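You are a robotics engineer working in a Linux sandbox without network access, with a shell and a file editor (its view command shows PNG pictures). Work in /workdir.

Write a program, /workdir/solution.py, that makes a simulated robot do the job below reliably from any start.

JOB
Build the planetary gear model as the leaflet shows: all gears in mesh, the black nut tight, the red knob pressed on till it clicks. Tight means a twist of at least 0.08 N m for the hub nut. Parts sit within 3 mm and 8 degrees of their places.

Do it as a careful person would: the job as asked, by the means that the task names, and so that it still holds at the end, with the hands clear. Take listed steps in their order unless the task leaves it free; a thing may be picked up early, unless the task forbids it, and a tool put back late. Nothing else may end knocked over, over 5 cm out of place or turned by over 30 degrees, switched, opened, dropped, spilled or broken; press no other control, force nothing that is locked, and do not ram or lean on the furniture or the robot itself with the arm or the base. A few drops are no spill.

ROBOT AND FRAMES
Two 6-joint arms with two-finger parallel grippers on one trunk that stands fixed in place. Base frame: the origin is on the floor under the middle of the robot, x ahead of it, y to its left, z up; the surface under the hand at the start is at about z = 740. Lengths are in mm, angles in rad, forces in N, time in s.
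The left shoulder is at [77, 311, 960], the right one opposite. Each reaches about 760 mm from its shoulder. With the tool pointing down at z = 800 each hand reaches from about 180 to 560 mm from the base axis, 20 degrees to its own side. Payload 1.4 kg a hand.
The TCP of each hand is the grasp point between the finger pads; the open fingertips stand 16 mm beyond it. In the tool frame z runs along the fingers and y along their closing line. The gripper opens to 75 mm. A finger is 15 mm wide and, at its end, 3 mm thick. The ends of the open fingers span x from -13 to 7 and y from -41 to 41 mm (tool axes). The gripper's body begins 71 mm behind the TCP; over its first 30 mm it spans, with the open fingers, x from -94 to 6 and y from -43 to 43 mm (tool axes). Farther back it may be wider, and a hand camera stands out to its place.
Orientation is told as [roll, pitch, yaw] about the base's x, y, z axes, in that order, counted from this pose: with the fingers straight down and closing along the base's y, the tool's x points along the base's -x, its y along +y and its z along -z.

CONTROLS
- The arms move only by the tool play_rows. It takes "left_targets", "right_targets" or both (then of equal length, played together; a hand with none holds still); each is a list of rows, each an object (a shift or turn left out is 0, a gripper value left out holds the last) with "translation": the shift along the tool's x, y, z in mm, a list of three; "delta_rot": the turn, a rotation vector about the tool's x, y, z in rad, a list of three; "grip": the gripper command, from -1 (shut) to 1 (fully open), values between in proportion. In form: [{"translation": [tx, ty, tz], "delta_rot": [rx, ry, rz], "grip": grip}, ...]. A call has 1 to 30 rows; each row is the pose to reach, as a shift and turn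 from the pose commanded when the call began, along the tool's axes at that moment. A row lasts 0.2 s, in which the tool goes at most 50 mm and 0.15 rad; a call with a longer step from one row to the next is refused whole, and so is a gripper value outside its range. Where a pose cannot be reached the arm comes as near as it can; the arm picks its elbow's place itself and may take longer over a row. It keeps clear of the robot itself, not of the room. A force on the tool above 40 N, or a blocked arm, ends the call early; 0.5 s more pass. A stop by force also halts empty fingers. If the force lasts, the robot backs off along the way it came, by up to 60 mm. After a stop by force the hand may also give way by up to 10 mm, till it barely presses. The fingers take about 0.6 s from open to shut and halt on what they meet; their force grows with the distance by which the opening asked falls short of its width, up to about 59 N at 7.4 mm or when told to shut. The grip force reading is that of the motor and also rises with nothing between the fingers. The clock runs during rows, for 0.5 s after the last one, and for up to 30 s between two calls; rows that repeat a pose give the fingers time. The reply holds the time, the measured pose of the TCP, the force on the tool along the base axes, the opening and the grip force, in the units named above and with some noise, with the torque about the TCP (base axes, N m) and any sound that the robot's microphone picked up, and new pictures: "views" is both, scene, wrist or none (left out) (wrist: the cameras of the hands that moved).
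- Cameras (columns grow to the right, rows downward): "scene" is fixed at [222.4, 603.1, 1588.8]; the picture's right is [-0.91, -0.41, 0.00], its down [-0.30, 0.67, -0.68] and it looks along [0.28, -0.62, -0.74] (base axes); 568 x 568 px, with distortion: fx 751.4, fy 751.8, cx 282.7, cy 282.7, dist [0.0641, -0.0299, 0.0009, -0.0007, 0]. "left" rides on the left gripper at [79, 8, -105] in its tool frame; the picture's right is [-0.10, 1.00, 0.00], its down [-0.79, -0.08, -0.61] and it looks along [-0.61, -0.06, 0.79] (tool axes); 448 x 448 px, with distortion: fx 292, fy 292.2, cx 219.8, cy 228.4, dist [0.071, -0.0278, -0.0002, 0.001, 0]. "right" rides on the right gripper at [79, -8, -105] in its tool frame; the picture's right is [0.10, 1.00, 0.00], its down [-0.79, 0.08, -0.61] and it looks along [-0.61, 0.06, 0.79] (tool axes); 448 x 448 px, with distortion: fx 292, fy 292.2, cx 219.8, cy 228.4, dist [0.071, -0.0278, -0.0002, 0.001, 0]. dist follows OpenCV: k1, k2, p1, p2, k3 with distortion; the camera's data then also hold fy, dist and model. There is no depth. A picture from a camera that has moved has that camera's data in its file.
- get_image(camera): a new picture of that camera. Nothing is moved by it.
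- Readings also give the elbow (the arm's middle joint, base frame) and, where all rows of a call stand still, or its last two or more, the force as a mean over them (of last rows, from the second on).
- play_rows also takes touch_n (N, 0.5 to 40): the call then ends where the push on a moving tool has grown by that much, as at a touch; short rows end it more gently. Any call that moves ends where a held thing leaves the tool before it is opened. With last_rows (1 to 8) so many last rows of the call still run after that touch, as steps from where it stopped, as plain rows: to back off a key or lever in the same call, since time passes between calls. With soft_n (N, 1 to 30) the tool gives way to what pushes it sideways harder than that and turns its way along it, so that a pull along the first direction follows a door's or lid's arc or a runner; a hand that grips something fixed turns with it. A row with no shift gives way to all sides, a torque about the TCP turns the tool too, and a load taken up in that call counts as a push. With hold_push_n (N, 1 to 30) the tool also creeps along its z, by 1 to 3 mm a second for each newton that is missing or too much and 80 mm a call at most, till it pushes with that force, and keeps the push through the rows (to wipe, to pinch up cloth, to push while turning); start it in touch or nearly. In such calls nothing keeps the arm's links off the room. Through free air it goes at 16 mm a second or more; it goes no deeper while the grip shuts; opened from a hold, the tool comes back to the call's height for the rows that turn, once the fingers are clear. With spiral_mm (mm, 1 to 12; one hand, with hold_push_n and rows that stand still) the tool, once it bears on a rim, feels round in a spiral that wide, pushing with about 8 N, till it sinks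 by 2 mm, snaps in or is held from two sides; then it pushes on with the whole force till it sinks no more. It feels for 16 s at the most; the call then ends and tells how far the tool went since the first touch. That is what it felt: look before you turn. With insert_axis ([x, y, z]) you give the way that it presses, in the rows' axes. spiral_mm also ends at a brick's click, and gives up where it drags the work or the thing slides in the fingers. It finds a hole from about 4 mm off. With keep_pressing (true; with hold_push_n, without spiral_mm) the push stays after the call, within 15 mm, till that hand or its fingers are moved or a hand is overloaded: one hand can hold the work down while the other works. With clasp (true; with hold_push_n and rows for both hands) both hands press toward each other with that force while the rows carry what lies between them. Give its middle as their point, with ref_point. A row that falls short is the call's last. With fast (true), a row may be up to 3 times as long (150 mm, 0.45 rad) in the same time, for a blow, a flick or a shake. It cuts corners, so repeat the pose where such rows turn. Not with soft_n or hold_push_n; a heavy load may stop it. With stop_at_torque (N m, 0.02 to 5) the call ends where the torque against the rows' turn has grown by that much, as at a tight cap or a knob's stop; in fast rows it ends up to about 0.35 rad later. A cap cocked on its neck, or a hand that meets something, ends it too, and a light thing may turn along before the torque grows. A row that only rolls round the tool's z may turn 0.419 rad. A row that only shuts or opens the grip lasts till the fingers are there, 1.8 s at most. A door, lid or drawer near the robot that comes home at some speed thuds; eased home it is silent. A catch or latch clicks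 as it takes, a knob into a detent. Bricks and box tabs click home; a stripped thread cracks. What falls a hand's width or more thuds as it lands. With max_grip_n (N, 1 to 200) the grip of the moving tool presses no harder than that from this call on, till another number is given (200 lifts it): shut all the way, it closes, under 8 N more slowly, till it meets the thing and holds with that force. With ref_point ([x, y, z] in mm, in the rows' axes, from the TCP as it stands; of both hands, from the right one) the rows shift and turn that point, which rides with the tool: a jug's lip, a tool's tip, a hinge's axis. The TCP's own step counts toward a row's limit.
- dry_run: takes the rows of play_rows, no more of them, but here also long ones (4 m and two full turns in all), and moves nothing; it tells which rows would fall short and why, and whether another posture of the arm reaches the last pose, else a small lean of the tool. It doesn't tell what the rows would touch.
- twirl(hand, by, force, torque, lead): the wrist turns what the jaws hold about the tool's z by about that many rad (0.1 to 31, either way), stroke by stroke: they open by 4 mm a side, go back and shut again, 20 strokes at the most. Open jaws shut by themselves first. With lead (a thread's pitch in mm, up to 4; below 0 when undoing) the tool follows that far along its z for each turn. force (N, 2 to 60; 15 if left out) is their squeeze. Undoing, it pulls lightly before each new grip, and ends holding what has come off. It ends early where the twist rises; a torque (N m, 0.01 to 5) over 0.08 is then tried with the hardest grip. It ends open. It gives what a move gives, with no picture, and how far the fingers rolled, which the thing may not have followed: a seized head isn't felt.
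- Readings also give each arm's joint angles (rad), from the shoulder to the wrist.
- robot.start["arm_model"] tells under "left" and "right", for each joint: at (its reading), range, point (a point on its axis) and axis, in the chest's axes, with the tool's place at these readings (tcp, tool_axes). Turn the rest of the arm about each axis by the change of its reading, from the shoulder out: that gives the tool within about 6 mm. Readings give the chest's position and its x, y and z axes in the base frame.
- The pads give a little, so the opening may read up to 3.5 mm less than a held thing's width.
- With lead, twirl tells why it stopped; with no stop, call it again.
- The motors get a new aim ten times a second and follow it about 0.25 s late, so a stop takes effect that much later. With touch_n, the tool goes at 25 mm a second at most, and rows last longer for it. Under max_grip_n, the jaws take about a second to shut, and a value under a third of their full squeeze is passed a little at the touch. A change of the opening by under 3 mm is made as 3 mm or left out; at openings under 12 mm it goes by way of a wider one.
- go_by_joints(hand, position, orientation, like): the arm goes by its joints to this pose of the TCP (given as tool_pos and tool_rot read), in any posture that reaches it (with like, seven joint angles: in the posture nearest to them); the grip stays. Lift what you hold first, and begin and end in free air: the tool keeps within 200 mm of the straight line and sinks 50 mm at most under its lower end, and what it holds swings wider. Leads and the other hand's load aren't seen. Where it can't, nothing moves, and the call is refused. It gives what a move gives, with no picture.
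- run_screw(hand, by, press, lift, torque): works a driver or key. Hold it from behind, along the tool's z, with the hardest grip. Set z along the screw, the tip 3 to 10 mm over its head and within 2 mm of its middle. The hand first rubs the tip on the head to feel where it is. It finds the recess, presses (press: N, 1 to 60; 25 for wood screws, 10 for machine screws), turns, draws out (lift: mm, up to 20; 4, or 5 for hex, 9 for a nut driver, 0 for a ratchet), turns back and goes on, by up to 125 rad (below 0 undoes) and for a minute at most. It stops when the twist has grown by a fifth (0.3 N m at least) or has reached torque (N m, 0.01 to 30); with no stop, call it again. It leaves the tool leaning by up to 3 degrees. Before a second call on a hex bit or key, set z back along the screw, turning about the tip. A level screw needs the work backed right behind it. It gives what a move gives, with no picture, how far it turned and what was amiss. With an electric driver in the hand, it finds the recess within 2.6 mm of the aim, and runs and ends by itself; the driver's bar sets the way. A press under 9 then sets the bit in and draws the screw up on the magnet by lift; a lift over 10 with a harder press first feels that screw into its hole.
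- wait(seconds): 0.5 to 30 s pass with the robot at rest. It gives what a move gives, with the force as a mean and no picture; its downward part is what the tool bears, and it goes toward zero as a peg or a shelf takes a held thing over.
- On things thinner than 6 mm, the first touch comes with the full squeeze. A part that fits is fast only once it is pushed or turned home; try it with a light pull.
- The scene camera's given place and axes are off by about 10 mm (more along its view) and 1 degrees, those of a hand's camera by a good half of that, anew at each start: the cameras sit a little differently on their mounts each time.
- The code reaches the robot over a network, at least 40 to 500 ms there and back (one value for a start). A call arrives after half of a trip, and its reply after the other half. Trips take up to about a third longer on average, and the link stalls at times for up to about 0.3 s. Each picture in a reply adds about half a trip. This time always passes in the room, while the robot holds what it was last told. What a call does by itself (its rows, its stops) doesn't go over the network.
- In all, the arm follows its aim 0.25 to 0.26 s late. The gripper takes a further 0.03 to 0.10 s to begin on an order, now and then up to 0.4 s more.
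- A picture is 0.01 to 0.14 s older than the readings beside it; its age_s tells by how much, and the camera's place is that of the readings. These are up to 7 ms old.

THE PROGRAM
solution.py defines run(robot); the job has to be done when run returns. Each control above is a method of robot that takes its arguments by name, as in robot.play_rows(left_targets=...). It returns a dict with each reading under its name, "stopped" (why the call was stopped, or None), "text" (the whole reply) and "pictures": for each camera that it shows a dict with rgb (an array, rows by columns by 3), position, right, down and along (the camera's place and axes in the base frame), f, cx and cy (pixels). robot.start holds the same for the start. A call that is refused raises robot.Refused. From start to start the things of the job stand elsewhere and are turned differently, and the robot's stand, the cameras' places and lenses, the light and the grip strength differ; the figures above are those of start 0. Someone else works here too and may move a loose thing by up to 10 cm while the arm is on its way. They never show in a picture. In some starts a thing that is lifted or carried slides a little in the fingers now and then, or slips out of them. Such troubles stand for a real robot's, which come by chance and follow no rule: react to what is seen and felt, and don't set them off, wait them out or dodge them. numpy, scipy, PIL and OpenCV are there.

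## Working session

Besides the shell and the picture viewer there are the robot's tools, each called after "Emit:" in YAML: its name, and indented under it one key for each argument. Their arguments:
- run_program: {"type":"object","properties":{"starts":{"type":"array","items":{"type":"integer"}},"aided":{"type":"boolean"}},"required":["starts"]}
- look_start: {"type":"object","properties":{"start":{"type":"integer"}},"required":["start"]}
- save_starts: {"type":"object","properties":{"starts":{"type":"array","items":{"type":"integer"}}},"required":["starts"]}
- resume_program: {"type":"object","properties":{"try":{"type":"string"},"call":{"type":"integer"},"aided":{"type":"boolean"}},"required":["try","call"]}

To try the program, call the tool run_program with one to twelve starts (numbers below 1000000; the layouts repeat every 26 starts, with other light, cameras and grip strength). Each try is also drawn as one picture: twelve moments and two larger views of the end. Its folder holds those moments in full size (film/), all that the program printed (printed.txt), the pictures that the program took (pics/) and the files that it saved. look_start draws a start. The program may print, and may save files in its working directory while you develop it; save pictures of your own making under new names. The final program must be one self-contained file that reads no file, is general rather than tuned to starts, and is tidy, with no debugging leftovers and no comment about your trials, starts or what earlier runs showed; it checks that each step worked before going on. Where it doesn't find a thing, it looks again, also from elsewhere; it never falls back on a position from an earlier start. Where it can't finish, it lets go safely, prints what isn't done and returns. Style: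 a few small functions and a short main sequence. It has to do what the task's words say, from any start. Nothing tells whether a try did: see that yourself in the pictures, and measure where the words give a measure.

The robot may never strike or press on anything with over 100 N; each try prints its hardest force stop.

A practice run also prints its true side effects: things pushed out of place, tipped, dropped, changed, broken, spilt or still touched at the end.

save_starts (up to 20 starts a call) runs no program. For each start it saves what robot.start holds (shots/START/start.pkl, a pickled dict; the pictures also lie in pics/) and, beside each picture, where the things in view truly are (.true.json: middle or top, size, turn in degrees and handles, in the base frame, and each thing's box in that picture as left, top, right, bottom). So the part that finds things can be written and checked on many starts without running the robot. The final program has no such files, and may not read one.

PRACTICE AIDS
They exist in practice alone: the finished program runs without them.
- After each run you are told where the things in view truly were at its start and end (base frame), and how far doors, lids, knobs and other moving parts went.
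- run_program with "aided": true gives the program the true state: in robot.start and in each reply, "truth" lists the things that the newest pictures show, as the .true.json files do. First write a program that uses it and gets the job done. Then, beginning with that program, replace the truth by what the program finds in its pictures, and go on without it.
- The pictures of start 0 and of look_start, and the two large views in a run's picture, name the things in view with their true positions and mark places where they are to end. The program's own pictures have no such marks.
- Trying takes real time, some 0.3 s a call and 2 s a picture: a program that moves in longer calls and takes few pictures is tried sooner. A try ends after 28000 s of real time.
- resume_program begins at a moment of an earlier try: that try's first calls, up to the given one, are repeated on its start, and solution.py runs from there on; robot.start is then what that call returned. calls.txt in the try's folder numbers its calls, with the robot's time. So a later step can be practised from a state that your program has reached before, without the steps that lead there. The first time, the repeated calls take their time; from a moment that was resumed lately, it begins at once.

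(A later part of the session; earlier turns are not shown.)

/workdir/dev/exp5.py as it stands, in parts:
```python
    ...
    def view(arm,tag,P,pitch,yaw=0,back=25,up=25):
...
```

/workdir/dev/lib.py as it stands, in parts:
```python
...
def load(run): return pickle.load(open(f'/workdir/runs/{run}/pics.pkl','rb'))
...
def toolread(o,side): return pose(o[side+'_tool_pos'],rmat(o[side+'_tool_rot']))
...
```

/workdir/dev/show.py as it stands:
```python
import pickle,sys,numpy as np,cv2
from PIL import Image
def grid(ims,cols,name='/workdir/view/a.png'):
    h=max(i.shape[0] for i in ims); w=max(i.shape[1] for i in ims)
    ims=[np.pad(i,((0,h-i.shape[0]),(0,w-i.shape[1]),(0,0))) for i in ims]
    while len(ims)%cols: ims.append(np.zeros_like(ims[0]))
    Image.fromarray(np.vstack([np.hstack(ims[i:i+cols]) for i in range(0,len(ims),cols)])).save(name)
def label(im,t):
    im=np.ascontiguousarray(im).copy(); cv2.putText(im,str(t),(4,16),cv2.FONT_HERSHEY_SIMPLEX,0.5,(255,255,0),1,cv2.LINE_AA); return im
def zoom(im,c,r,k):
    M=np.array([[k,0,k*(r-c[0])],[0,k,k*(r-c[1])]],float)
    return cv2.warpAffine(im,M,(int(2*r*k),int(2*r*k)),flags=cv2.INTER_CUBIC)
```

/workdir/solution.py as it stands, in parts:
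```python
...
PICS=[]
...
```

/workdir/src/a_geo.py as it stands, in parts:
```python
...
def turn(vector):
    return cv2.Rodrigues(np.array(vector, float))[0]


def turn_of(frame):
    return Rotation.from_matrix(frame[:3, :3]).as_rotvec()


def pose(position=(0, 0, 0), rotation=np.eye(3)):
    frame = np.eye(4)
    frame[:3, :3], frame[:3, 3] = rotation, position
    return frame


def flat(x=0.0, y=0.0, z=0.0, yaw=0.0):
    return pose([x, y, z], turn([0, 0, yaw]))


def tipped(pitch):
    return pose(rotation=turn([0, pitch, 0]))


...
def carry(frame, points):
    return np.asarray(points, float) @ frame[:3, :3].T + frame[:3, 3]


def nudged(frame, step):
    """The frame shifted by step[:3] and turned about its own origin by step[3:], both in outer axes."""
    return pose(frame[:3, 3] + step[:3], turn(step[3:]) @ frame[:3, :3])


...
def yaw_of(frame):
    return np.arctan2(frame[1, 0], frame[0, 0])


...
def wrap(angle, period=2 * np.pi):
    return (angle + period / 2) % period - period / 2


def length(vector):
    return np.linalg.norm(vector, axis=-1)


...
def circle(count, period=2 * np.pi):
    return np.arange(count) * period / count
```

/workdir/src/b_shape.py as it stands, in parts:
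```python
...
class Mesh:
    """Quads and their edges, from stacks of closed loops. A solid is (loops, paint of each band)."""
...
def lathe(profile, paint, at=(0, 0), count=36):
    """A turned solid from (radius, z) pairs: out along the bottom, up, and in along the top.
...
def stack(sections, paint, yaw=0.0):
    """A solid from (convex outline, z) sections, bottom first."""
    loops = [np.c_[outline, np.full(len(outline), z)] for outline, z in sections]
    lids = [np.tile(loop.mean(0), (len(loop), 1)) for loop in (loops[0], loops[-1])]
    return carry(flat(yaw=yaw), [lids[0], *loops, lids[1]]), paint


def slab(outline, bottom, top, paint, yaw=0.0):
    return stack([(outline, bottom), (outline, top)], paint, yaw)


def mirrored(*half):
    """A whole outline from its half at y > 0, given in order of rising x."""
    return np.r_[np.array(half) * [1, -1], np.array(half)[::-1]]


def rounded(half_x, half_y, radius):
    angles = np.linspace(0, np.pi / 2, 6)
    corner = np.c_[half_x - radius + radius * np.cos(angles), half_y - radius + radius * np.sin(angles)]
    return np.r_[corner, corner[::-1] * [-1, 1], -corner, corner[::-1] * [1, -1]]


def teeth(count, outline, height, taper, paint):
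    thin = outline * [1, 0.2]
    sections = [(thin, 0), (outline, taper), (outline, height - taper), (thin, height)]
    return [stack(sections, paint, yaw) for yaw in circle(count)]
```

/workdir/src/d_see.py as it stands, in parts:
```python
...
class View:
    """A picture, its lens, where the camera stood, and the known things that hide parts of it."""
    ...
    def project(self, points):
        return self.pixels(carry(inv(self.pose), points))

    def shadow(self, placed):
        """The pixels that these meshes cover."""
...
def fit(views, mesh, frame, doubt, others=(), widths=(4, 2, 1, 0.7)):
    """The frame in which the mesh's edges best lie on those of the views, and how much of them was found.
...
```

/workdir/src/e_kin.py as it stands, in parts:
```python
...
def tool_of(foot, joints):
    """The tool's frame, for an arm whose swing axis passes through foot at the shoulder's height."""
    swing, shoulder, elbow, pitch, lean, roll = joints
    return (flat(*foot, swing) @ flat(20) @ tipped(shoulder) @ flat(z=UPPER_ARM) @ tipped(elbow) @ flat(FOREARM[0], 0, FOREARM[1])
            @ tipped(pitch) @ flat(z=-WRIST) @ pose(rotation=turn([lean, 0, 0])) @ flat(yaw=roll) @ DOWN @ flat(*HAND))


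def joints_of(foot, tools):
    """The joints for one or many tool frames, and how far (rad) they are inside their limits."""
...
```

View /workdir/view/a.png

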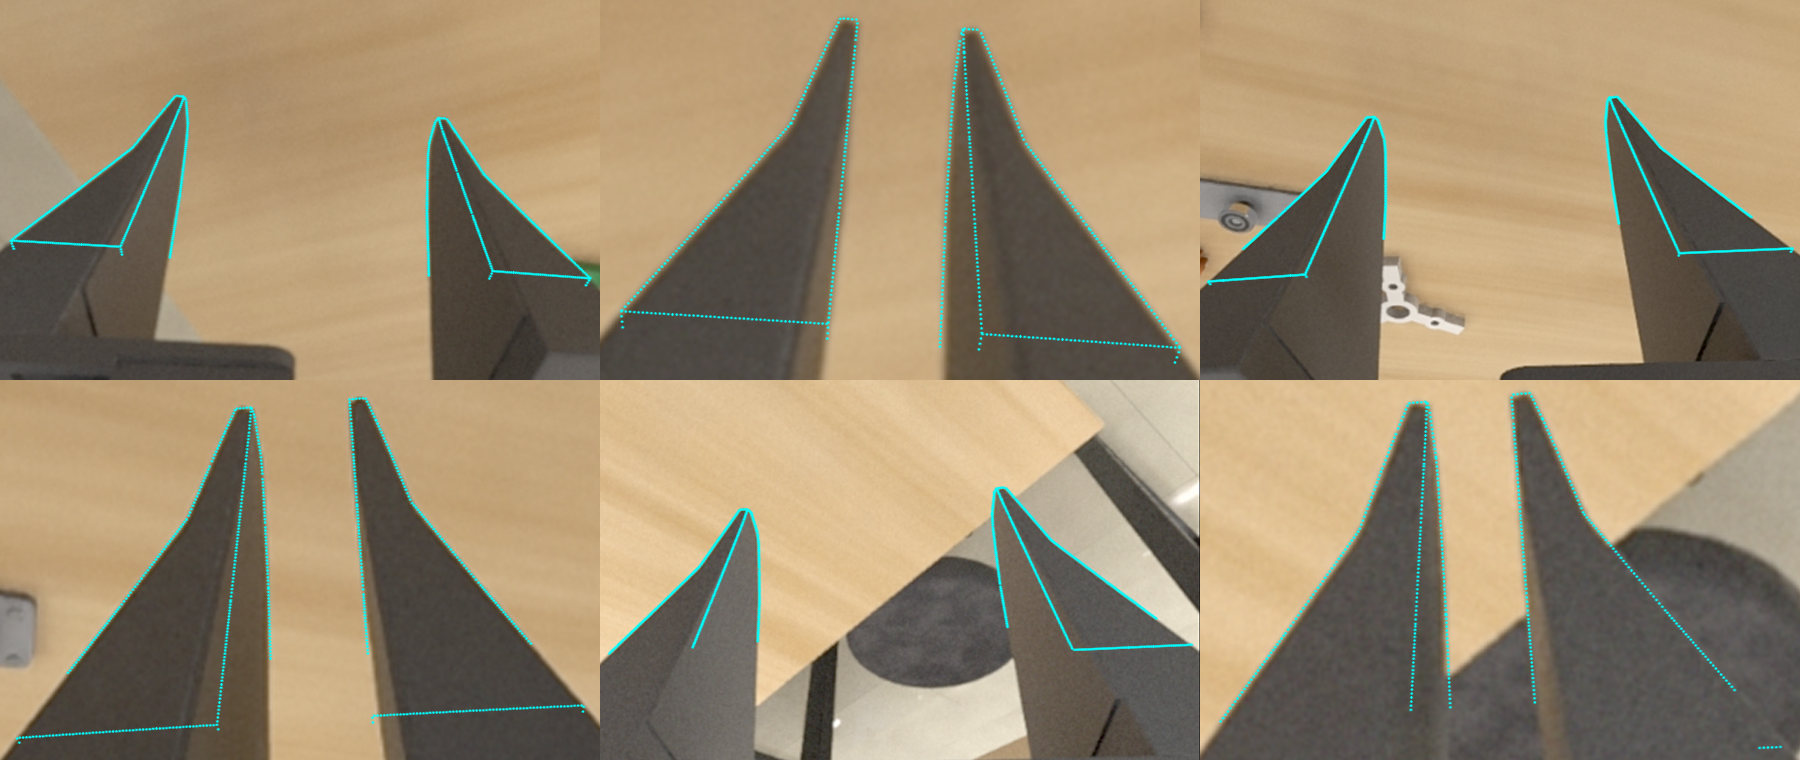

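```bash
cd /workdir/src; cat > c_parts.py <<'E'
TABLE, PLATE = 740.0, 15.5
PINS = [36 * np.array([np.cos(angle), np.sin(angle)]) for angle in circle(3) + np.pi / 2]
TOOTH = mirrored((14.2, 2.6), (17.5, 2.2), (20.3, 0.5))
FINGER = [(-71, -80, 6.5, 28), (-45, -55, 6.5, 20.4), (-28, -37.6, 6.5, 13.4), (-12, -26.6, 6.5, 7.1), (0, -19.3, 6.5, 5.2),
          (8, -12.5, 6.5, 3.8), (14, -6.9, 6.8, 2.5), (16, -3.7, 4.2, 2.4)]  # z, back, front, thickness
BODY = Mesh(slab(mirrored((-94, 80), (9, 80)), -100, -46, BLACK))


def fingers(opening, sections=FINGER):
    inner = opening / 2 + 0.3
    return Mesh(*[stack([(mirrored((back, thick / 2), (front, thick / 2)) + [0, side * (inner + thick / 2)], z)
                         for z, back, front, thick in sections], BLACK) for side in (-1, 1)])


class Kind:
    """A sort of part: its mesh, its colours, the turn that leaves it looking the same, and the smaller turns
    that only its edges tell apart."""

    def __init__(self, name, solids, colours, period, twins=(0,), rest=np.eye(4)):
        self.name, self.mesh, self.colours = name, Mesh(*solids), colours
        self.period, self.twins, self.rest = np.radians(period), np.radians(twins), rest


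BASE = Kind("base", [slab(rounded(74.4, 74.4, 8), 0, PLATE, GREY),
                     lathe([(0, PLATE), (3.8, PLATE), (3.8, 63), (2.8, 64), (0, 64)], STEEL, count=18),
                     *[lathe([(0, PLATE), (6, PLATE), (6, 16), (3.8, 16), (3.8, 40), (2, 42), (0, 42)], STEEL, at, 18) for at in PINS]],
            [GREY, WHITE, BLACK], 90, (0, 90, 180, 270))
RACK = Kind("rack", [slab(rounded(75, 18, 4), 0, 4, GREY)], [GREY, WHITE, BLACK], 180)
BEARING = Kind("bearing", [lathe([(4.1, 0), (10.5, 0), (10.5, 7), (8.8, 7), (6.2, 7), (4.1, 7), (4.1, 0)],
                                 [STEEL, STEEL, STEEL, BLACK, STEEL, STEEL])], [GREY, BLACK], 0)
PLANET = Kind("planet", [lathe([(10.8, 0), (14.7, 0), (14.7, 14), (8, 14), (8, 15.5), (4.25, 15.5), (4.25, 8), (10.8, 8), (10.8, 0)], ORANGE),
                         *teeth(12, TOOTH, 14, 2.7, ORANGE)], [ORANGE], 0, (0, 10, 20))
SUN = Kind("sun", [lathe([(4.2, 0), (14.7, 0), (14.7, 15), (10, 15), (10, 27), (-7, 27), (-7, 35), (-6.15, 37), (-4.15, 37), (4.2, 0)], YELLOW),
                   *teeth(12, TOOTH, 15, 2.9, YELLOW)], [YELLOW], 0, (0, 10, 20, 30, 40, 50))
RING = Kind("ring", [lathe([(56.9, 0), (64.5, 0), (64.5, 15), (56.9, 15), (56.9, 0)], BLUE, count=72),
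                     *teeth(36, mirrored((51.3, 1), (57.2, 3.7)), 15, 2, BLUE)], [BLUE], 0, (0, 3.3, 6.7))
KEEPER = Kind("keeper", [lathe([(10.55, 0), (17, 0), (17, 9), (10.55, 9), (10.55, 0)], WHITE),
                         *[lathe([(4.15, 0), (9.5, 0), (9.5, 9), (4.15, 9), (4.15, 0)], WHITE, at, 24) for at in PINS],
                         *[slab(mirrored((near, 6.5), (far, 6.5)), 0, 9, WHITE, yaw)
                           for yaw in circle(3) + np.pi / 2 for near, far in ((12, 31), (41, 63))]], [WHITE], 120)
CRANK = Kind("crank", [lathe([(-7.25, 0), (13, 0), (13, 10), (-7.25, 10), (-7.25, 0)], GREEN),
                       slab(mirrored((9, 6.8), (57.2, 6.8), (60, 3.9)), 0, 10, GREEN),
                       lathe([(0, 10), (3, 10), (3, 19), (2, 20), (0, 20)], GREEN, (52, 0), 18)], [GREEN], 360)
NUT = Kind("nut", [lathe([(4.2, 0), (13.7, 0), (13.7, 14.5), (4.2, 14.5), (4.2, 0)], BLACK)], [BLACK], 0)
KNOB = Kind("knob", [lathe([(0, 11), (3.7, 11), (3.7, 0), (7.9, 0), (7.9, 12), (9.4, 16), (9.3, 22), (7.4, 26), (0, 26)], RED)],
            [RED], 180, (0, 180), flat(-13, 0, 9) @ tipped(np.pi / 2))


E
cat >> d_see.py <<'E'
def top_view(view, corner, shape, height, step):
    """The colours that the view shows in a level plane, on a grid; 9 where it shows none."""
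    spots = np.stack([*(np.indices(shape) * step + np.reshape(corner, (2, 1, 1))), np.full(shape, height)], 2)
    colours = np.where(view.shadow(view.blockers), 9, view.colours).astype(np.uint8)
    return cv2.remap(colours, view.project(spots).astype(np.float32), None, cv2.INTER_NEAREST, borderValue=9)


def stencil(mesh, frame, step):
    """Weights that add up to 1 over the shape seen from above, and those for a band round it."""
    quads = carry(frame, mesh.quads)[..., 1::-1] / step
    half, band = int(np.abs(quads).max() + 9 / step), np.ones((int(12 / step) | 1,) * 2)
    inside = np.zeros((2 * half + 1,) * 2, np.float32)
    for quad in ((quads + half) * 4).round().astype(np.int32):
        cv2.fillConvexPoly(inside, quad, 1, shift=2)
    around = cv2.dilate(inside, band) - inside
    return inside / inside.sum() - around / around.sum(), half


def search(view, kind, centre, half, step=1.5, colours=None, rest=None, floor=TABLE, count=1):
    """The best places for a kind's outline within half of the centre, as (score, frame); 1 is a perfect score."""
    rest = kind.rest if rest is None else rest
    corner, shape = np.subtract(centre, half), tuple(int(2 * size / step) + 1 for size in np.broadcast_to(half, 2))
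    worth = np.float32([-1] + [-0.3] * 8 + [0])
    worth[colours or kind.colours] = 1
    heights = carry(rest, kind.mesh.quads)[..., 2]
    plane = worth[top_view(view, corner, shape, floor + np.median(heights), step)]
    best, turns = np.zeros(shape, np.float32), np.zeros(shape)
    for yaw in circle(max(1, round(kind.period / 0.13)), kind.period) if (plane > 0).any() else []:
        scores = cv2.filter2D(plane, -1, stencil(kind.mesh, flat(yaw=yaw) @ rest, step)[0], borderType=cv2.BORDER_CONSTANT) / 2
        turns[scores > best], best = yaw, np.maximum(scores, best)
    found = []
    for _ in range(count):
        row, column = np.unravel_index(best.argmax(), shape)
        found.append((best[row, column], flat(*(corner + step * np.array([row, column])), floor, turns[row, column]) @ rest))
        cv2.circle(best, (int(column), int(row)), int(20 / step), 0, -1)
    return found


E
cd ../dev; cat > ma.py <<'E'
from lib import *
M=pickle.load(open('mounts.pkl','rb')); M['011_start1left']=np.eye(4)
r=sys.argv[1]; A=load(r); out=[]; t0=time.time()
s0=pickle.load(open('../shots/0/start.pkl','rb'))
for tag,pic,o in A:
    if tag!='base': continue
    side=o['side']; v=View(pic); nom=inv(toolread(s0,side))@View(s0['pictures'][side]).pose
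    T=v.pose@inv(nom); v.pose=T@inv(M[r+side])@nom; v.blockers=[(fingers(75),T),(BODY,T)]
    t=[t for t in o['truth'] if t['name']=='gear base'][0]
    sc,f=search(v,BASE,t['centre'][:2],170,2.0)[0]
    f=flat(*f[:3,3],yaw_of(f)+np.pi/2*np.round(wrap(np.radians(t['yaw'])-yaw_of(f))/(np.pi/2)))
    f,s=fit([v],BASE.mesh,f,[15,15,15,.08,.08,.1],widths=(8,6,4,3,2,1,.7))
    out.append(dict(side=side,T=T,cam=v.pose,f=f,s=s,sc=sc,truth=flat(*t['centre'][:2],740,np.radians(t['yaw'])),cmd=o['cmd'],Tr=toolread(o,side),pic=pic,age=pic.get('age_s')))
    print(side,'%.2f %.2f'%(sc,s),f[:3,3]-out[-1]['truth'][:3,3],np.degrees(gap(out[-1]['truth'],f)[3:]),'moving %.1f'%length(gap(T,out[-1]['Tr'])[:3]))
pickle.dump(out,open(f'ba_{r}.pkl','wb')); print(time.time()-t0)
E
(python ma.py 011_start0 > /tmp/a.txt; python ma.py 011_start1 >/dev/null) & (python ma.py 011_start12 > /tmp/b.txt;python ma.py 011_start22 >/dev/null); wait; cat /tmp/a.txt; tail -12 /tmp/b.txt
```

```text
right 0.86 0.53 [ 2.99 -0.56 -0.46] [ 0.4   0.44 -0.75] moving 1.5
right 0.86 0.52 [0.28 2.   0.38] [ 0.5   0.67 -0.68] moving 0.3
right 0.73 0.56 [-1.98  2.64 -1.1 ] [ 0.08  0.94 -0.65] moving 0.2
right 0.93 0.54 [ 1.14 -9.02 -0.02] [ 0.28  0.25 -4.37] moving 1.7
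right 0.89 0.49 [-3.43 13.44 -2.45] [ 1.72 -0.08  3.32] moving 1.2
right 0.91 0.61 [-7.43 -2.89 -0.56] [-0.15  0.67  2.07] moving 2.0
right 0.80 0.61 [ 2.88  4.03 -0.95] [ 1.36 -0.4  -3.28] moving 1.6
right 0.75 0.58 [1.85 4.79 5.26] [ 0.27 -0.06  2.55] moving 1.7
right 0.95 0.55 [-0.93  5.43 -0.7 ] [0.34 0.18 2.22] moving 1.4
right 0.87 0.55 [0.66 0.72 0.43] [ 0.02 -0.03 -0.88] moving 0.4
right 0.75 0.66 [-2.05  0.06 -1.06] [-0.49  0.19 -0.95] moving 0.5
right 0.77 0.63 [-2.97  3.72  1.34] [ 1.23  1.63 -4.67] moving 0.6
right 0.88 0.53 [7.71 5.   0.31] [ 0.37 -1.25  1.21] moving 3.2
right 0.75 0.66 [-5.03 -1.54 -1.52] [ 0.59  0.56 -4.12] moving 1.6
right 0.76 0.58 [-5.34  5.86  5.12] [ 1.99  0.62 -2.11] moving 3.2
right 0.88 0.53 [9.16 6.17 1.23] [ 1.02 -0.56  1.95] moving 2.8
right 0.70 0.59 [-13.95   2.58  -1.74] [ 1.14  2.65 -3.87] moving 3.6
right 0.79 0.59 [0.62 2.03 0.8 ] [ 1.35  0.46 -0.97] moving 0.2
right 0.81 0.60 [-0.93  2.85 -1.03] [ 0.98  0.38 -0.82] moving 0.5
right 0.89 0.57 [ 1.9  -0.72  3.48] [-0.19  0.26  2.  ] moving 2.3
right 0.51 0.48 [ 7.79 13.53  6.3 ] [ 1.96 -1.72  2.25] moving 4.9
right 0.89 0.57 [ 1.37 -2.33  0.8 ] [ 0.88 -0.01 -4.43] moving 1.2
right 0.76 0.53 [9.39 5.71 2.86] [ 1.12 -0.87  2.19] moving 3.0
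right 0.78 0.60 [-10.09  -5.02  -3.62] [ 0.34  2.   -3.3 ] moving 3.9
left 0.69 0.43 [26.01  9.18  3.89] [ 2.96 -1.48  2.58] moving 4.3
left 0.81 0.44 [16.59  0.79  0.47] [ 2.96 -1.35  0.65] moving 0.5
left 0.83 0.58 [15.81  3.44  0.47] [ 3.05 -0.91  1.19] moving 0.3
left 0.77 0.47 [12.07 -8.16  0.06] [ 4.07 -2.61 -1.86] moving 1.1
left 0.85 0.51 [  2.15 -13.41   1.69] [ 2.66 -3.19 -2.5 ] moving 4.3
left 0.62 0.43 [ 26.6  -12.69   7.12] [ 2.36 -4.63  3.21] moving 6.8
left 0.49 0.46 [18.93 14.56  8.81] [ 1.76 -1.54  3.31] moving 2.7
left 0.48 0.44 [ 25.12 -20.98  18.63] [ 1.03 -3.17 -1.98] moving 8.5
left 0.84 0.44 [  9.5  -11.25  -4.38] [ 3.39 -2.45 -0.01] moving 6.8
left 0.85 0.46 [13.09 -6.48 -3.99] [ 3.57 -2.27  1.29] moving 0.3
left 0.76 0.51 [12.81 -5.15 -4.96] [ 3.67 -1.91  1.93] moving 0.6
left 0.67 0.45 [19.21  8.29 -0.28] [ 4.28 -2.74  4.18] moving 3.7
left 0.82 0.47 [ 11.48 -13.98  -3.24] [ 2.55 -2.63 -0.13] moving 2.5
left 0.76 0.56 [  3.84  16.65 -10.25] [4.94 2.03 3.02] moving 5.7
left 0.72 0.57 [ 14.11 -13.67  -0.45] [ 2.79 -4.56 -1.95] moving 2.5
left 0.75 0.42 [24.33 -8.26  0.38] [ 2.42 -3.55  3.03] moving 2.1
left 0.82 0.53 [-4.26 -6.59 -7.11] [ 2.92 -3.24 -1.9 ] moving 1.5
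left 0.86 0.51 [ 4.16 -8.34 -3.55] [ 2.59 -4.15  0.25] moving 0.6
left 0.80 0.54 [ 4.63 -7.46 -4.6 ] [ 2.78 -4.    0.63] moving 0.7
left 0.53 0.42 [ 19.14 -13.98   8.3 ] [ 1.59 -4.78  4.26] moving 6.4
left 0.68 0.42 [25.82 -1.4   1.55] [ 1.99 -2.34  5.04] moving 2.1
left 0.71 0.42 [ 17.14 -10.73  -0.09] [ 3.51 -3.88 -1.18] moving 1.0
left 0.83 0.53 [ 6.4  16.4  -8.08] [3.88 0.95 3.81] moving 5.2
left 0.74 0.56 [  5.76 -15.98  -3.19] [ 2.07 -4.4  -2.18] moving 1.6
6.632213592529297
left 0.71 0.54 [-0.54 -7.86  2.51] [-3.05  0.72  2.22] moving 1.1
left 0.56 0.54 [ 4.59 -5.25  6.56] [-4.42 -0.36  3.1 ] moving 5.7
left 0.69 0.54 [ -8.31 -10.56   5.3 ] [-2.68  1.59  1.12] moving 5.0
left 0.81 0.52 [ 0.6  -9.42 -0.72] [-4.35  0.04  3.88] moving 1.4
left 0.82 0.52 [ 1.92 -8.84  0.2 ] [-4.44 -0.24  3.09] moving 0.6
left 0.77 0.54 [  0.09 -12.41  -0.53] [-4.47  0.02  2.9 ] moving 0.5
left 0.64 0.51 [ 2.12 -9.48  4.54] [-3.52  0.01  1.91] moving 1.9
left 0.75 0.55 [-3.21 -6.17 -2.48] [-3.81  0.77  3.47] moving 2.2
left 0.62 0.46 [-0.03 -9.46  6.74] [-3.75  0.66  1.7 ] moving 2.1
left 0.83 0.51 [-1.58 -7.45 -1.19] [-4.5   0.26  3.63] moving 3.7
left 0.64 0.62 [  0.14 -12.31   4.35] [-3.82  0.4   1.25] moving 1.3
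6.722777843475342
```

```bash
cd /workdir/src; cat > f_arm.py <<'E'
# ---------------------------------------------------------------- one arm

FRICTION = np.array([8.5, 24, 18, 15, 15, 12.5]) / 1000  # rad by which a joint trails its command
STIFFNESS = np.array([80, 80, 80, 10, 10, 10]) * 1000.0  # N mm per rad


class Arm:
    """Moves one hand by its joints, and knows where it truly is from the readings and what the camera taught it."""

    def __init__(self, robot, side):
        self.robot, self.side, self.sign = robot, side, 1 if side == "left" else -1
        self.foot = np.array(robot.start["chest position"]) + [60, 300 * self.sign, 0]
        self.errors, self.grip, self.load = np.zeros(6), 1.0, None
        self.note(robot.start)
        self.aim, self.unsure = self.read, True
        self.mount = inv(self.read) @ View(robot.start["pictures"][side]).pose

    def note(self, reply):
        self.reply, self.opening = reply, reply[self.side + "_opening"]
        self.read = pose(reply[self.side + "_tool_pos"], Rotation.from_euler("xyz", reply[self.side + "_tool_rot"]).as_matrix()) @ DOWN
        self.readings = joints_of(self.foot, self.read)[0]

    def play(self, rows, **options):
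        """Commands these joints in turn, a row each where the limits allow that."""
        if self.unsure:
            self.note(self.robot.go_by_joints(hand=self.side, position=list(self.read[:3, 3]),
                                              orientation=list(Rotation.from_matrix((self.read @ DOWN)[:3, :3]).as_euler("xyz"))))
            self.aim, self.unsure = self.read, False
        frames, last = [], joints_of(self.foot, self.aim)[0]
        for row in rows:
            parts = int(np.abs((row - last) * [1.3, 1.3, 1, 0.7, 0.7, 0.6]).sum() / 0.085) + 1
            frames += [tool_of(self.foot, between) for between in np.linspace(last, row, parts + 1)[1:]]
            last = row
        for first in range(0, len(frames), 30):
            steps = [inv(self.aim) @ frame for frame in frames[first:first + 30]]
            targets = [{"translation": list(step[:3, 3]), "delta_rot": list(turn_of(step)), "grip": self.grip} for step in steps]
            self.note(self.robot.play_rows(**{self.side + "_targets": targets}, **options))
            self.aim = self.aim @ steps[-1]


E
cat > z_probe.py <<'E'
import pickle
def extra(o):
    return [l for l in o['text'].split('\n') if not l.startswith(('time','left_','right_','chest','left joints','right joints'))]
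def run(robot):
    np.set_printoptions(precision=1,suppress=True,linewidth=200)
    rng=np.random.default_rng(1); PICS=[]
    arms=Arm(robot,'right'),Arm(robot,'left')
    for a in arms:
        p=a.read; a.note(robot.go_by_joints(hand=a.side,position=list(p[:3,3]),orientation=robot.start[a.side+'_tool_rot'])); print(a.reply['time'],extra(a.reply),gap(p,a.read)); a.aim=p; a.unsure=False
    B=np.array([t['centre'] for t in robot.start['truth'] if t['name']=='gear base'][0])-[0,0,10]
    park=lambda a:joints_of(a.foot,flat(*a.foot[:2],0,a.sign*0.7)@flat(260,0,950)@DOWN)[0]
    for a in arms: a.play([park(a)]*2)
    def snap(a,tag,q):
        o=robot.get_image(camera=a.side)
        PICS.append((tag,o['pictures'][a.side],dict({k:v for k,v in a.reply.items() if k!='pictures'},truth=o.get('truth'),side=a.side,cmd=q)))
        return o
    for a in arms:
        n=0; az=np.arctan2(*(B-a.foot)[1::-1])
        for _ in range(30000):
            R=(flat(yaw=az+rng.uniform(-1.5,1.5))@tipped(-rng.uniform(-0.4,0.7))@DOWN)[:3,:3]@turn([rng.uniform(-.2,.2),0,0])
            cam=B-R@np.array([-0.3,rng.uniform(-.1,.1),0.95])*rng.uniform(190,280)
            p=cam-R@[79,0,-105]
            q,m=joints_of(a.foot,pose(p,R))
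            if p[2]<840 or cam[2]<880 or p[0]>650 or p[0]<220 or m<0.05: continue
            a.play([q,q,q]); o=snap(a,'base',q)
            if extra(a.reply)!=['']: print(extra(a.reply))
            b=[t['centre'] for t in o['truth'] if t['name']=='gear base']
            if b: B=np.array(b[0])-[0,0,10]
            if n%6==0:
                for sg in (1,-1):
                    a.play([q+sg*0.06,q+sg*0.06,q+sg*0.03,q,q]); snap(a,'base',q)
            n+=1
            if n>=18: break
        a.play([park(a)]*2)
    pickle.dump(PICS,open('pics.pkl','wb'))
E
cat > ../dev/build.sh <<'E'
#!/bin/bash
# usage: build.sh [last file]  (dev build keeps '# dev' lines)
cd /workdir/src; cat [a-y]_*.py $1 > ../solution.py; python -m py_compile ../solution.py && wc -l ../solution.py
E
chmod +x ../dev/build.sh; ../dev/build.sh z_probe.py
```

```text
490 ../solution.py
```

Emit:
run_program:
  starts: [0,12,22]
  aided: true

```text
start 0: the program ran to its end; ended at 286 s after 114 calls; force stops 0; side effects: none; picture: runs/012_start0/film.png
truly, at the start (base frame, mm): gear base middle [521.0, -78.0, 772.0], turned 89.0 degrees; ball bearing middle [460.0, 162.0, 755.0], turned -90.0 degrees; planet gear middle [659.0, -18.0, 748.0], turned -6.0 degrees; ball bearing middle [460.0, 110.0, 755.0], turned -90.0 degrees; planet gear middle [393.0, 223.0, 748.0], turned -34.0 degrees; ball bearing middle [460.0, 58.0, 755.0], turned -90.0 degrees; planet gear middle [543.0, 252.0, 748.0], turned 46.0 degrees; sun gear middle [646.0, 237.0, 758.0], turned 27.0 degrees; ring gear middle [529.0, -305.0, 747.0], turned -88.0 degrees; three-armed keeper middle [571.0, 97.0, 744.0], turned 71.0 degrees; crank arm middle [283.0, -109.0, 750.0], turned 23.0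 degrees; hub nut middle [353.0, -162.0, 747.0], turned 11.0 degrees; crank knob middle [333.0, -370.0, 749.0], turned -165.0 degrees
truly, at the end (base frame, mm): gear base middle [521.0, -78.0, 772.0], turned 89.0 degrees; ball bearing middle [460.0, 162.0, 755.0], turned -90.0 degrees; planet gear middle [659.0, -18.0, 748.0], turned -6.0 degrees; ball bearing middle [460.0, 110.0, 755.0], turned -90.0 degrees; planet gear middle [393.0, 223.0, 748.0], turned -34.0 degrees; ball bearing middle [460.0, 58.0, 755.0], turned -90.0 degrees; planet gear middle [543.0, 252.0, 748.0], turned 46.0 degrees; sun gear middle [646.0, 237.0, 758.0], turned 27.0 degrees; ring gear middle [529.0, -305.0, 747.0], turned -88.0 degrees; three-armed keeper middle [571.0, 97.0, 744.0], turned 71.0 degrees; crank arm middle [283.0, -109.0, 750.0], turned 23.0 degrees; hub nut middle [353.0, -162.0, 747.0], turned 11.0 degrees; crank knob middle [333.0, -370.0, 749.0], turned -165.0 degrees
0.8 [] [0. 0. 0. 0. 0. 0.]
1.6 [] [-0.1  0.   0.   0.   0.   0. ]
[]
[]
[]
[]
[]
[]
[]
[]
[]
[]
[]
[]
[]
[]
[]
[]
[]
[]
[]
[]
[]
[]
[]
[]
[]
[]
[]
[]
[]
[]
[]
[]
[]
[]
[]
[]

start 12: the program ran to its end; ended at 227 s after 107 calls; force stops 0; side effects: none; picture: runs/012_start12/film.png
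truly, at the start (base frame, mm): gear base middle [587.0, 63.0, 772.0], turned 6.0 degrees; ball bearing middle [460.0, 312.0, 755.0], turned -90.0 degrees; planet gear middle [597.0, 216.0, 748.0], turned -171.0 degrees; ball bearing middle [460.0, 260.0, 755.0], turned -90.0 degrees; planet gear middle [323.0, 230.0, 748.0], turned -169.0 degrees; ball bearing middle [460.0, 208.0, 755.0], turned -93.0 degrees; planet gear middle [528.0, 204.0, 748.0], turned -19.0 degrees; sun gear middle [381.0, 81.0, 758.0], turned 138.0 degrees; ring gear middle [549.0, -124.0, 747.0], turned -98.0 degrees; three-armed keeper middle [549.0, 372.0, 744.0], turned 102.0 degrees; crank arm middle [525.0, -288.0, 750.0], turned 63.0 degrees; hub nut middle [410.0, -174.0, 747.0], turned -3.0 degrees; crank knob middle [442.0, -10.0, 749.0], turned -137.0 degrees
truly, at the end (base frame, mm): gear base middle [587.0, 63.0, 772.0], turned 6.0 degrees; ball bearing middle [460.0, 312.0, 755.0], turned -90.0 degrees; planet gear middle [597.0, 216.0, 748.0], turned -171.0 degrees; planet gear middle [323.0, 230.0, 748.0], turned -169.0 degrees; sun gear middle [381.0, 81.0, 758.0], turned 138.0 degrees; ring gear middle [549.0, -124.0, 747.0], turned -98.0 degrees; three-armed keeper middle [549.0, 372.0, 744.0], turned 102.0 degrees; crank arm middle [525.0, -288.0, 750.0], turned 63.0 degrees
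0.8 [] [-0.1  0.   0.   0.   0.   0. ]
1.6 [] [ 0.2  0.2 -0.1 -0.  -0.   0. ]
[]
[]
[]
[]
[]
[]
[]
[]
[]
[]
[]
[]
[]
[]
[]
[]
[]
[]
[]
[]
[]
[]
[]
[]
[]
[]
[]
[]
[]
[]
[]
[]
[]
[]
[]
[]

start 22: the program ran to its end; ended at 338 s after 123 calls; force stops 0; side effects: none; picture: runs/012_start22/film.png
truly, at the start (base frame, mm): gear base middle [401.0, 51.0, 772.0], turned 97.0 degrees; ball bearing middle [460.0, 262.0, 755.0], turned -90.0 degrees; planet gear middle [662.0, 160.0, 748.0], turned 63.0 degrees; ball bearing middle [460.0, 210.0, 755.0], turned -90.0 degrees; planet gear middle [600.0, 35.0, 748.0], turned -167.0 degrees; ball bearing middle [460.0, 158.0, 755.0], turned -90.0 degrees; planet gear middle [668.0, 21.0, 748.0], turned -107.0 degrees; sun gear middle [402.0, 224.0, 758.0], turned -128.0 degrees; ring gear middle [633.0, -110.0, 747.0], turned -164.0 degrees; three-armed keeper middle [605.0, 279.0, 744.0], turned 98.0 degrees; crank arm middle [541.0, 40.0, 750.0], turned 90.0 degrees; hub nut middle [555.0, -270.0, 747.0], turned -101.0 degrees; crank knob middle [514.0, -126.0, 749.0], turned -163.0 degrees
truly, at the end (base frame, mm): gear base middle [401.0, 51.0, 772.0], turned 97.0 degrees; planet gear middle [662.0, 160.0, 748.0], turned 63.0 degrees; planet gear middle [600.0, 35.0, 748.0], turned -167.0 degrees; planet gear middle [668.0, 21.0, 748.0], turned -107.0 degrees; sun gear middle [402.0, 224.0, 758.0], turned -128.0 degrees; ring gear middle [633.0, -110.0, 747.0], turned -164.0 degrees; three-armed keeper middle [605.0, 279.0, 744.0], turned 98.0 degrees; crank arm middle [541.0, 40.0, 750.0], turned 90.0 degrees; hub nut middle [555.0, -270.0, 747.0], turned -101.0 degrees; crank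 knob middle [514.0, -126.0, 749.0], turned -163.0 degrees
0.9 [] [-0.2  0.2  0.   0.   0.   0. ]
1.8 [] [ 0.1  0.2  0.  -0.  -0.  -0. ]
[]
[]
[]
[]
[]
[]
[]
[]
[]
[]
[]
[]
[]
[]
[]
[]
[]
[]
[]
[]
[]
[]
[]
[]
[]
[]
[]
[]
[]
[]
[]
[]
[]
[]
[]
[]
```

```bash
cd /workdir/dev; sed -i "s/M\[r+side\]/M[r.replace('012','011')+side]/; s/age=pic.get('age_s')/o=o/" ma.py
(python ma.py 012_start0 > /tmp/a.txt; python ma.py 012_start22 >/dev/null) & python ma.py 012_start12 > /tmp/b.txt; wait
cat > mb.py <<'E'
from lib import *
def jac(foot,q):
    T=tool_of(foot,q); return np.array([gap(T,tool_of(foot,q+1e-5*e))/1e-5 for e in np.eye(6)]).T
def grav(q):
    s,e,p=q[1],q[1]+q[2],q[1]+q[2]+q[3]
    return np.array([np.sin(s),np.cos(e),-np.sin(p)])
allX=[]
for r in ['012_start0','012_start12','012_start22']:
    D=pickle.load(open(f'ba_{r}.pkl','rb'))
    for side in('right','left'):
        d=[x for x in D if x['side']==side and x['s']>0.4]; foot=np.array([60,300 if side=='left' else -300,960.])
        Q=[joints_of(foot,x['T'])[0] for x in d]; C=[inv(x['cam'])@x['f'] for x in d]; mount=inv(d[0]['T'])@d[0]['cam']
        for x,q in zip(d,Q):
            o=x['o']; allX.append(np.r_[q-x['cmd'],jac(foot,q).T@np.r_[o[side+'_ft_force'],np.array(o[side+'_torque'])*1000]])
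        def res(p,model):
            out=[]
            for q,c,x in zip(Q,C,d):
                dq=p[:6].copy()
                if 'g' in model: g=grav(q); dq[1:4]+=p[15:18]*[g[0]+.6*g[1]+.2*g[2],g[1]+.3*g[2],g[2]]
                if 'b' in model: dq+=p[18:24]*np.clip((q-x['cmd'])/FRICTION,-1,1)
                if 's' in model: dq+=p[24:30]*(q-np.mean(Q,0))
                m=nudged(mount,p[6:12]*[100,100,100,1,1,1])
                out.append(gap(nudged(x['truth'],p[12:15]@np.eye(6)[[0,1,5]]*[100,100,1,1,1,1]),tool_of(foot,q+dq)@m@c)*[1,1,1,200,200,200])
            return np.r_[np.ravel(out),p[:6]/.05,p[6:9]/.015,p[9:12]/.01,p[12:15]/.004,p[15:]/.02]
        print(r,side,len(d),'raw',res(np.zeros(30),'')[:-30].reshape(-1,6).std(0),'moving %.1f'%np.mean([length(gap(x['T'],x['Tr'])[:3]) for x in d]))
        for model in('','g','gb','gbs'):
            s=least_squares(res,np.zeros(30),args=(model,),loss='soft_l1'); p=s.x
            print('  %3s'%model,s.fun[:-30].reshape(-1,6).std(0),'dq',np.round(p[:6]*1e3),'mount',np.round(p[6:9]*100,1),np.round(p[9:12]*1e3),'g',np.round(p[15:18]*1e3),*(['b',np.round(p[18:24]*1e3)] if model=='gb' else ['s',np.round(p[24:]*1e3)] if model=='gbs' else []))
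X=np.array(allX)
for i in range(6):
    k=np.polyfit(X[:,i],X[:,6+i],1); print(i,k/1000,np.std(X[:,6+i]-np.polyval(k,X[:,i]))/1000,np.round(np.percentile(X[:,i]*1000,[5,25,50,75,95])))
E
python mb.py
```

```text
012_start0 right 24 raw [1.35 1.67 0.88 1.36 1.14 1.06] moving 0.3
      [1.26 1.5  0.95 0.85 1.08 0.89] dq [-0. -6.  4.  2. -8. 16.] mount [ 1.5 -0.   1.1] [-1. -8. -1.] g [0. 0. 0.]
    g [1.12 1.43 0.84 0.84 1.04 0.89] dq [ -0. -17.  31.   7.  -8.  15.] mount [2.1 0.1 2.4] [-1. -8. -1.] g [  9. -33.   5.]
   gb [0.67 0.54 0.79 0.79 0.86 0.31] dq [ 0. -6.  3.  3. -8. 16.] mount [ 1.4 -0.1  0. ] [ -2. -10.  -0.] g [ 5. -6.  7.] b [4. 1. 0. 1. 2. 2.]
  gbs [0.64 0.51 0.78 0.79 0.85 0.29] dq [ 1. -9. -8.  8. -8. 16.] mount [ 1.6 -0.2  0.2] [ -2. -10.  -0.] g [ 8.  3. -4.] s [ 1.  3.  5. -2.  3.  1.]
012_start0 left 24 raw [3.38 4.69 2.87 1.41 3.09 1.52] moving 0.5
      [1.05 1.41 1.09 0.55 0.52 0.87] dq [ 19. -10.   8.  11. -47.  -3.] mount [13.1  5.9 -3.6] [ 30. -18. -11.] g [0. 0. 0.]
    g [1.19 1.26 0.77 0.53 0.51 0.86] dq [ 19. -28.  40.  15. -47.  -3.] mount [13.5  5.7 -2.6] [ 30. -17. -11.] g [ 11. -30.  -6.]
   gb [0.49 0.58 0.37 0.5  0.42 0.49] dq [ 18. -18.   1.   7. -47.  -7.] mount [12.5  6.3 -5.8] [ 32. -19. -10.] g [ 9.  7. -2.] b [4. 2. 1. 1. 3. 3.]
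  gbs [0.51 0.52 0.38 0.47 0.48 0.3 ] dq [ 18. -17.   8.  12. -48.  -7.] mount [12.6  6.1 -1.6] [ 32. -23. -10.] g [1. 4. 9.] s [15.  9.  0.  1. -8.  1.]
012_start12 right 24 raw [1.64 1.97 1.53 1.16 0.79 0.81] moving 0.4
      [1.22 1.57 1.5  0.75 0.47 0.82] dq [  0. -14.  26. -24.   2.  21.] mount [2.1 0.6 1.2] [ -1. -18.  -5.] g [0. 0. 0.]
    g [1.09 1.65 1.35 0.75 0.47 0.81] dq [  0. -28.  47. -17.   2.  19.] mount [2.2 0.7 1.5] [ -1. -18.  -5.] g [  8. -18. -14.]
   gb [0.52 0.83 0.95 0.73 0.55 0.31] dq [  0. -21.  12. -26.   3.  20.] mount [ 2.3  0.6 -0.7] [ -1. -19.  -5.] g [10.  7.  3.] b [ 4.  2.  1. -0.  3.  2.]
  gbs [0.43 0.74 0.96 0.67 0.53 0.3 ] dq [  1.  10.  43. -43.   1.  19.] mount [ 1.4  0.6 -0.5] [ -1. -15.  -5.] g [-18.  -4.  12.] s [  9.   3. -17.  -2.   5.  -0.]
012_start12 left 24 raw [1.1  2.26 2.56 2.13 1.35 1.17] moving 0.6
      [0.91 1.58 1.23 0.64 0.55 0.63] dq [-12.   7. -10.  26.  38. -54.] mount [-1.2 -0.5  2.6] [-1. -9.  4.] g [0. 0. 0.]
    g [0.9  1.5  0.83 0.5  0.58 0.63] dq [-12.  11.  21.  35.  39. -53.] mount [-0.5 -0.5  3.1] [  0. -10.   4.] g [ -0. -42.  -2.]
   gb [0.39 0.48 0.41 0.37 0.61 0.29] dq [-11.  21. -15.  25.  39. -55.] mount [-0.7 -0.8  0.3] [  1. -10.   5.] g [-3. -8.  9.] b [ 4.  2.  0. -0.  2.  2.]
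  gbs [0.39 0.43 0.42 0.36 0.61 0.32] dq [-11.  16. -23.  27.  39. -55.] mount [-0.3 -0.7 -0. ] [ 1. -9.  5.] g [ 3. -3.  3.] s [-4.  0.  5.  0.  2. -2.]
012_start22 right 24 raw [2.45 1.58 2.52 2.28 2.95 0.91] moving 0.5
      [1.26 0.94 1.46 0.81 0.5  0.8 ] dq [ 14. -12.  22. -34. -30. -44.] mount [1.8 0.  0.8] [ -0. -18.   1.] g [0. 0. 0.]
    g [1.15 0.96 1.04 0.93 0.68 0.79] dq [ 16. -36.  52. -35. -30. -44.] mount [2.  0.1 1.3] [  0. -17.   0.] g [ 14. -22.  -5.]
   gb [0.53 0.69 0.81 0.87 0.67 0.57] dq [ 15. -28.  22. -37. -29. -46.] mount [ 2.5  0.1 -0.2] [  1. -18.   0.] g [13.  5.  1.] b [4. 2. 1. 1. 2. 2.]
  gbs [0.46 0.72 0.79 0.78 0.57 0.59] dq [ 15. -13.  33. -39. -30. -45.] mount [2.4 0.  0.2] [  1. -19.   1.] g [-4. -0.  1.] s [  4.   2. -14. -10.  -3.   1.]
012_start22 left 24 raw [1.77 2.72 1.16 2.8  2.24 0.88] moving 0.6
      [0.75 1.1  0.69 0.57 0.71 0.88] dq [-11.  -8.  14. -21.  14. -44.] mount [ 1.  -0.  -0.9] [ -2. -13.   2.] g [0. 0. 0.]
    g [0.7  1.1  0.52 0.6  0.73 0.88] dq [-11. -18.  19. -20.  14. -43.] mount [ 1.1 -0.  -0.5] [ -2. -13.   2.] g [ 9. -7.  8.]
   gb [0.37 0.36 0.4  0.48 0.55 0.45] dq [-12. -20.  10. -21.  15. -46.] mount [ 1.3  0.  -0.9] [ -1. -14.   1.] g [12.  5.  7.] b [3. 2. 1. 1. 2. 1.]
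  gbs [0.37 0.36 0.4  0.48 0.57 0.42] dq [-12. -13.   7. -21.  15. -45.] mount [ 1.3  0.  -1. ] [ -1. -14.   1.] g [5. 7. 5.] s [ 0.  6.  0. -1.  1.  1.]
0 [54.89 -0.02] 0.5089506051980971 [-9. -6.  4.  7. 10.]
1 [-14.43   0.49] 1.146705733857813 [-31. -25.  -6.  30.  39.]
2 [112.85  -0.02] 1.366056125893606 [-20. -12.   5.  19.  26.]
3 [-63.81   0.27] 1.678046143271274 [-20. -15.  -5.  15.  20.]
4 [3.34 0.01] 0.19355798002891075 [-18. -14.  -6.  11.  17.]
5 [6.37 0.02] 0.21576730505876704 [-18. -14. -11.  15.  18.]
```

```bash
cd /workdir/dev; cat > mb2.py <<'E'
from lib import *
def grav(q):
    s,e,p=q[1],q[1]+q[2],q[1]+q[2]+q[3]
    return np.array([np.sin(s),np.cos(e),-np.sin(p)])
s0=pickle.load(open('../shots/0/start.pkl','rb'))
NOM={side:inv(toolread(s0,side))@View(s0['pictures'][side]).pose for side in('left','right')}
S=[]
for r in ['012_start0','012_start12','012_start22']:
    D=pickle.load(open(f'ba_{r}.pkl','rb'))
    for side in('right','left'):
        d=[x for x in D if x['side']==side and x['s']>0.4]; foot=np.array([60,300 if side=='left' else -300,960.])
        S.append((r,side,foot,[(joints_of(foot,x['T'])[0],x['cmd'],inv(x['cam'])@x['f'],x['truth']) for x in d]))
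def res1(p,c,s,form):
    r,side,foot,d=s; out=[]; m=nudged(NOM[side],p[6:12]*[100,100,100,1,1,1])
    for q,cmd,C,tr in d:
        g=grav(q); dq=p[:6].copy(); dq[1]+=c[0]*g[0]+c[1]*g[1]; dq[2]+=c[2]*g[1]; dq[3]+=c[3]*g[2]
        u=(q-cmd)/FRICTION; dq+=c[4:10]*{'lin':u,'clip':np.clip(u,-1,1),'sign':np.tanh(u*4)}[form]
        out.append(gap(nudged(tr,p[12:15]@np.eye(6)[[0,1,5]]*[100,100,1,1,1,1]),tool_of(foot,q+dq)@m@C)*[1,1,1,200,200,200]*2)
    return np.r_[np.ravel(out),p[:6]/.05,p[6:9]/.05,p[9:12]/.01,p[12:15]/.004]
from scipy.sparse import lil_matrix
for form in ['lin','clip','sign'][::-1] if len(sys.argv)>1 else ['clip']:
    f=lambda x:np.concatenate([res1(x[10+15*i:25+15*i],x[:10],s,form) for i,s in enumerate(S)]+[x[:10]/.03])
    n=[len(s[3])*6+15 for s in S]; sp=lil_matrix((sum(n)+10,10+15*len(S))); sp[:,:10]=1
    for i in range(len(S)): sp[sum(n[:i]):sum(n[:i+1]),10+15*i:25+15*i]=1
    sol=least_squares(f,np.zeros(10+15*len(S)),loss='soft_l1',jac_sparsity=sp,x_scale=0.01,tr_options=dict(atol=1e-10,btol=1e-10),max_nfev=25); x=sol.x
    print(form,'cost %.0f'%sol.cost,'sag',x[:4]*1e3,'back',x[4:10]*1e3)
M={}
for i,s in enumerate(S):
    p=x[10+15*i:25+15*i]; print(s[:2],res1(p,x[:10],s,form)[:-15].reshape(-1,6).std(0)/2,np.round(p[:6]*1e3),p[6:9]*100,np.round(p[9:12]*1e3))
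    M[s[0][4:],s[1]]=nudged(NOM[s[1]],p[6:12]*[100,100,100,1,1,1])
pickle.dump(M,open('handeye.pkl','wb'))
E
time python mb2.py all
```

```text
sign cost 397 sag [10.16 -7.55  6.81  6.97] back [3.11 1.68 0.5  0.35 1.72 1.88]
clip cost 409 sag [ 9.85 -6.71  7.36  7.11] back [3.87 1.76 0.58 0.56 2.31 1.85]
lin cost 414 sag [ 9.2  -5.39  5.99  6.94] back [3.72 1.44 0.58 0.46 2.16 1.52]
('012_start0', 'right') [0.72 0.58 0.8  0.84 0.91 0.29] [ 1. -5.  0. -1. -8. 21.] [-6.07 -0.35 -5.53] [-0.  5. -0.]
('012_start0', 'left') [0.52 0.6  0.35 0.51 0.43 0.53] [ 18.  -2.  -3.   5. -47.   9.] [-0.46  1.89 -5.62] [ 7. -4. -1.]
('012_start12', 'right') [0.46 0.79 0.89 0.77 0.58 0.35] [ -1.  -8.   3. -19.   2.  28.] [ 6.27  1.23 -9.81] [-7. -2. -2.]
('012_start12', 'left') [0.38 0.4  0.59 0.42 0.55 0.29] [-15.   0.  -6.  21.  39. -56.] [-3.34  0.78  8.33] [ 2. -5.  1.]
('012_start22', 'right') [0.49 0.75 0.93 0.72 0.55 0.56] [ 11.  -5.   6. -33. -30. -51.] [-2.47 -2.44  1.06] [ -1. -15.   3.]
('012_start22', 'left') [0.41 0.51 0.45 0.43 0.53 0.48] [-12.  -6.   7. -21.  15. -53.] [-1.34 -1.35  3.67] [  7. -10.   2.]
real	0m38.005s
user	0m37.064s
sys	0m0.099s
```

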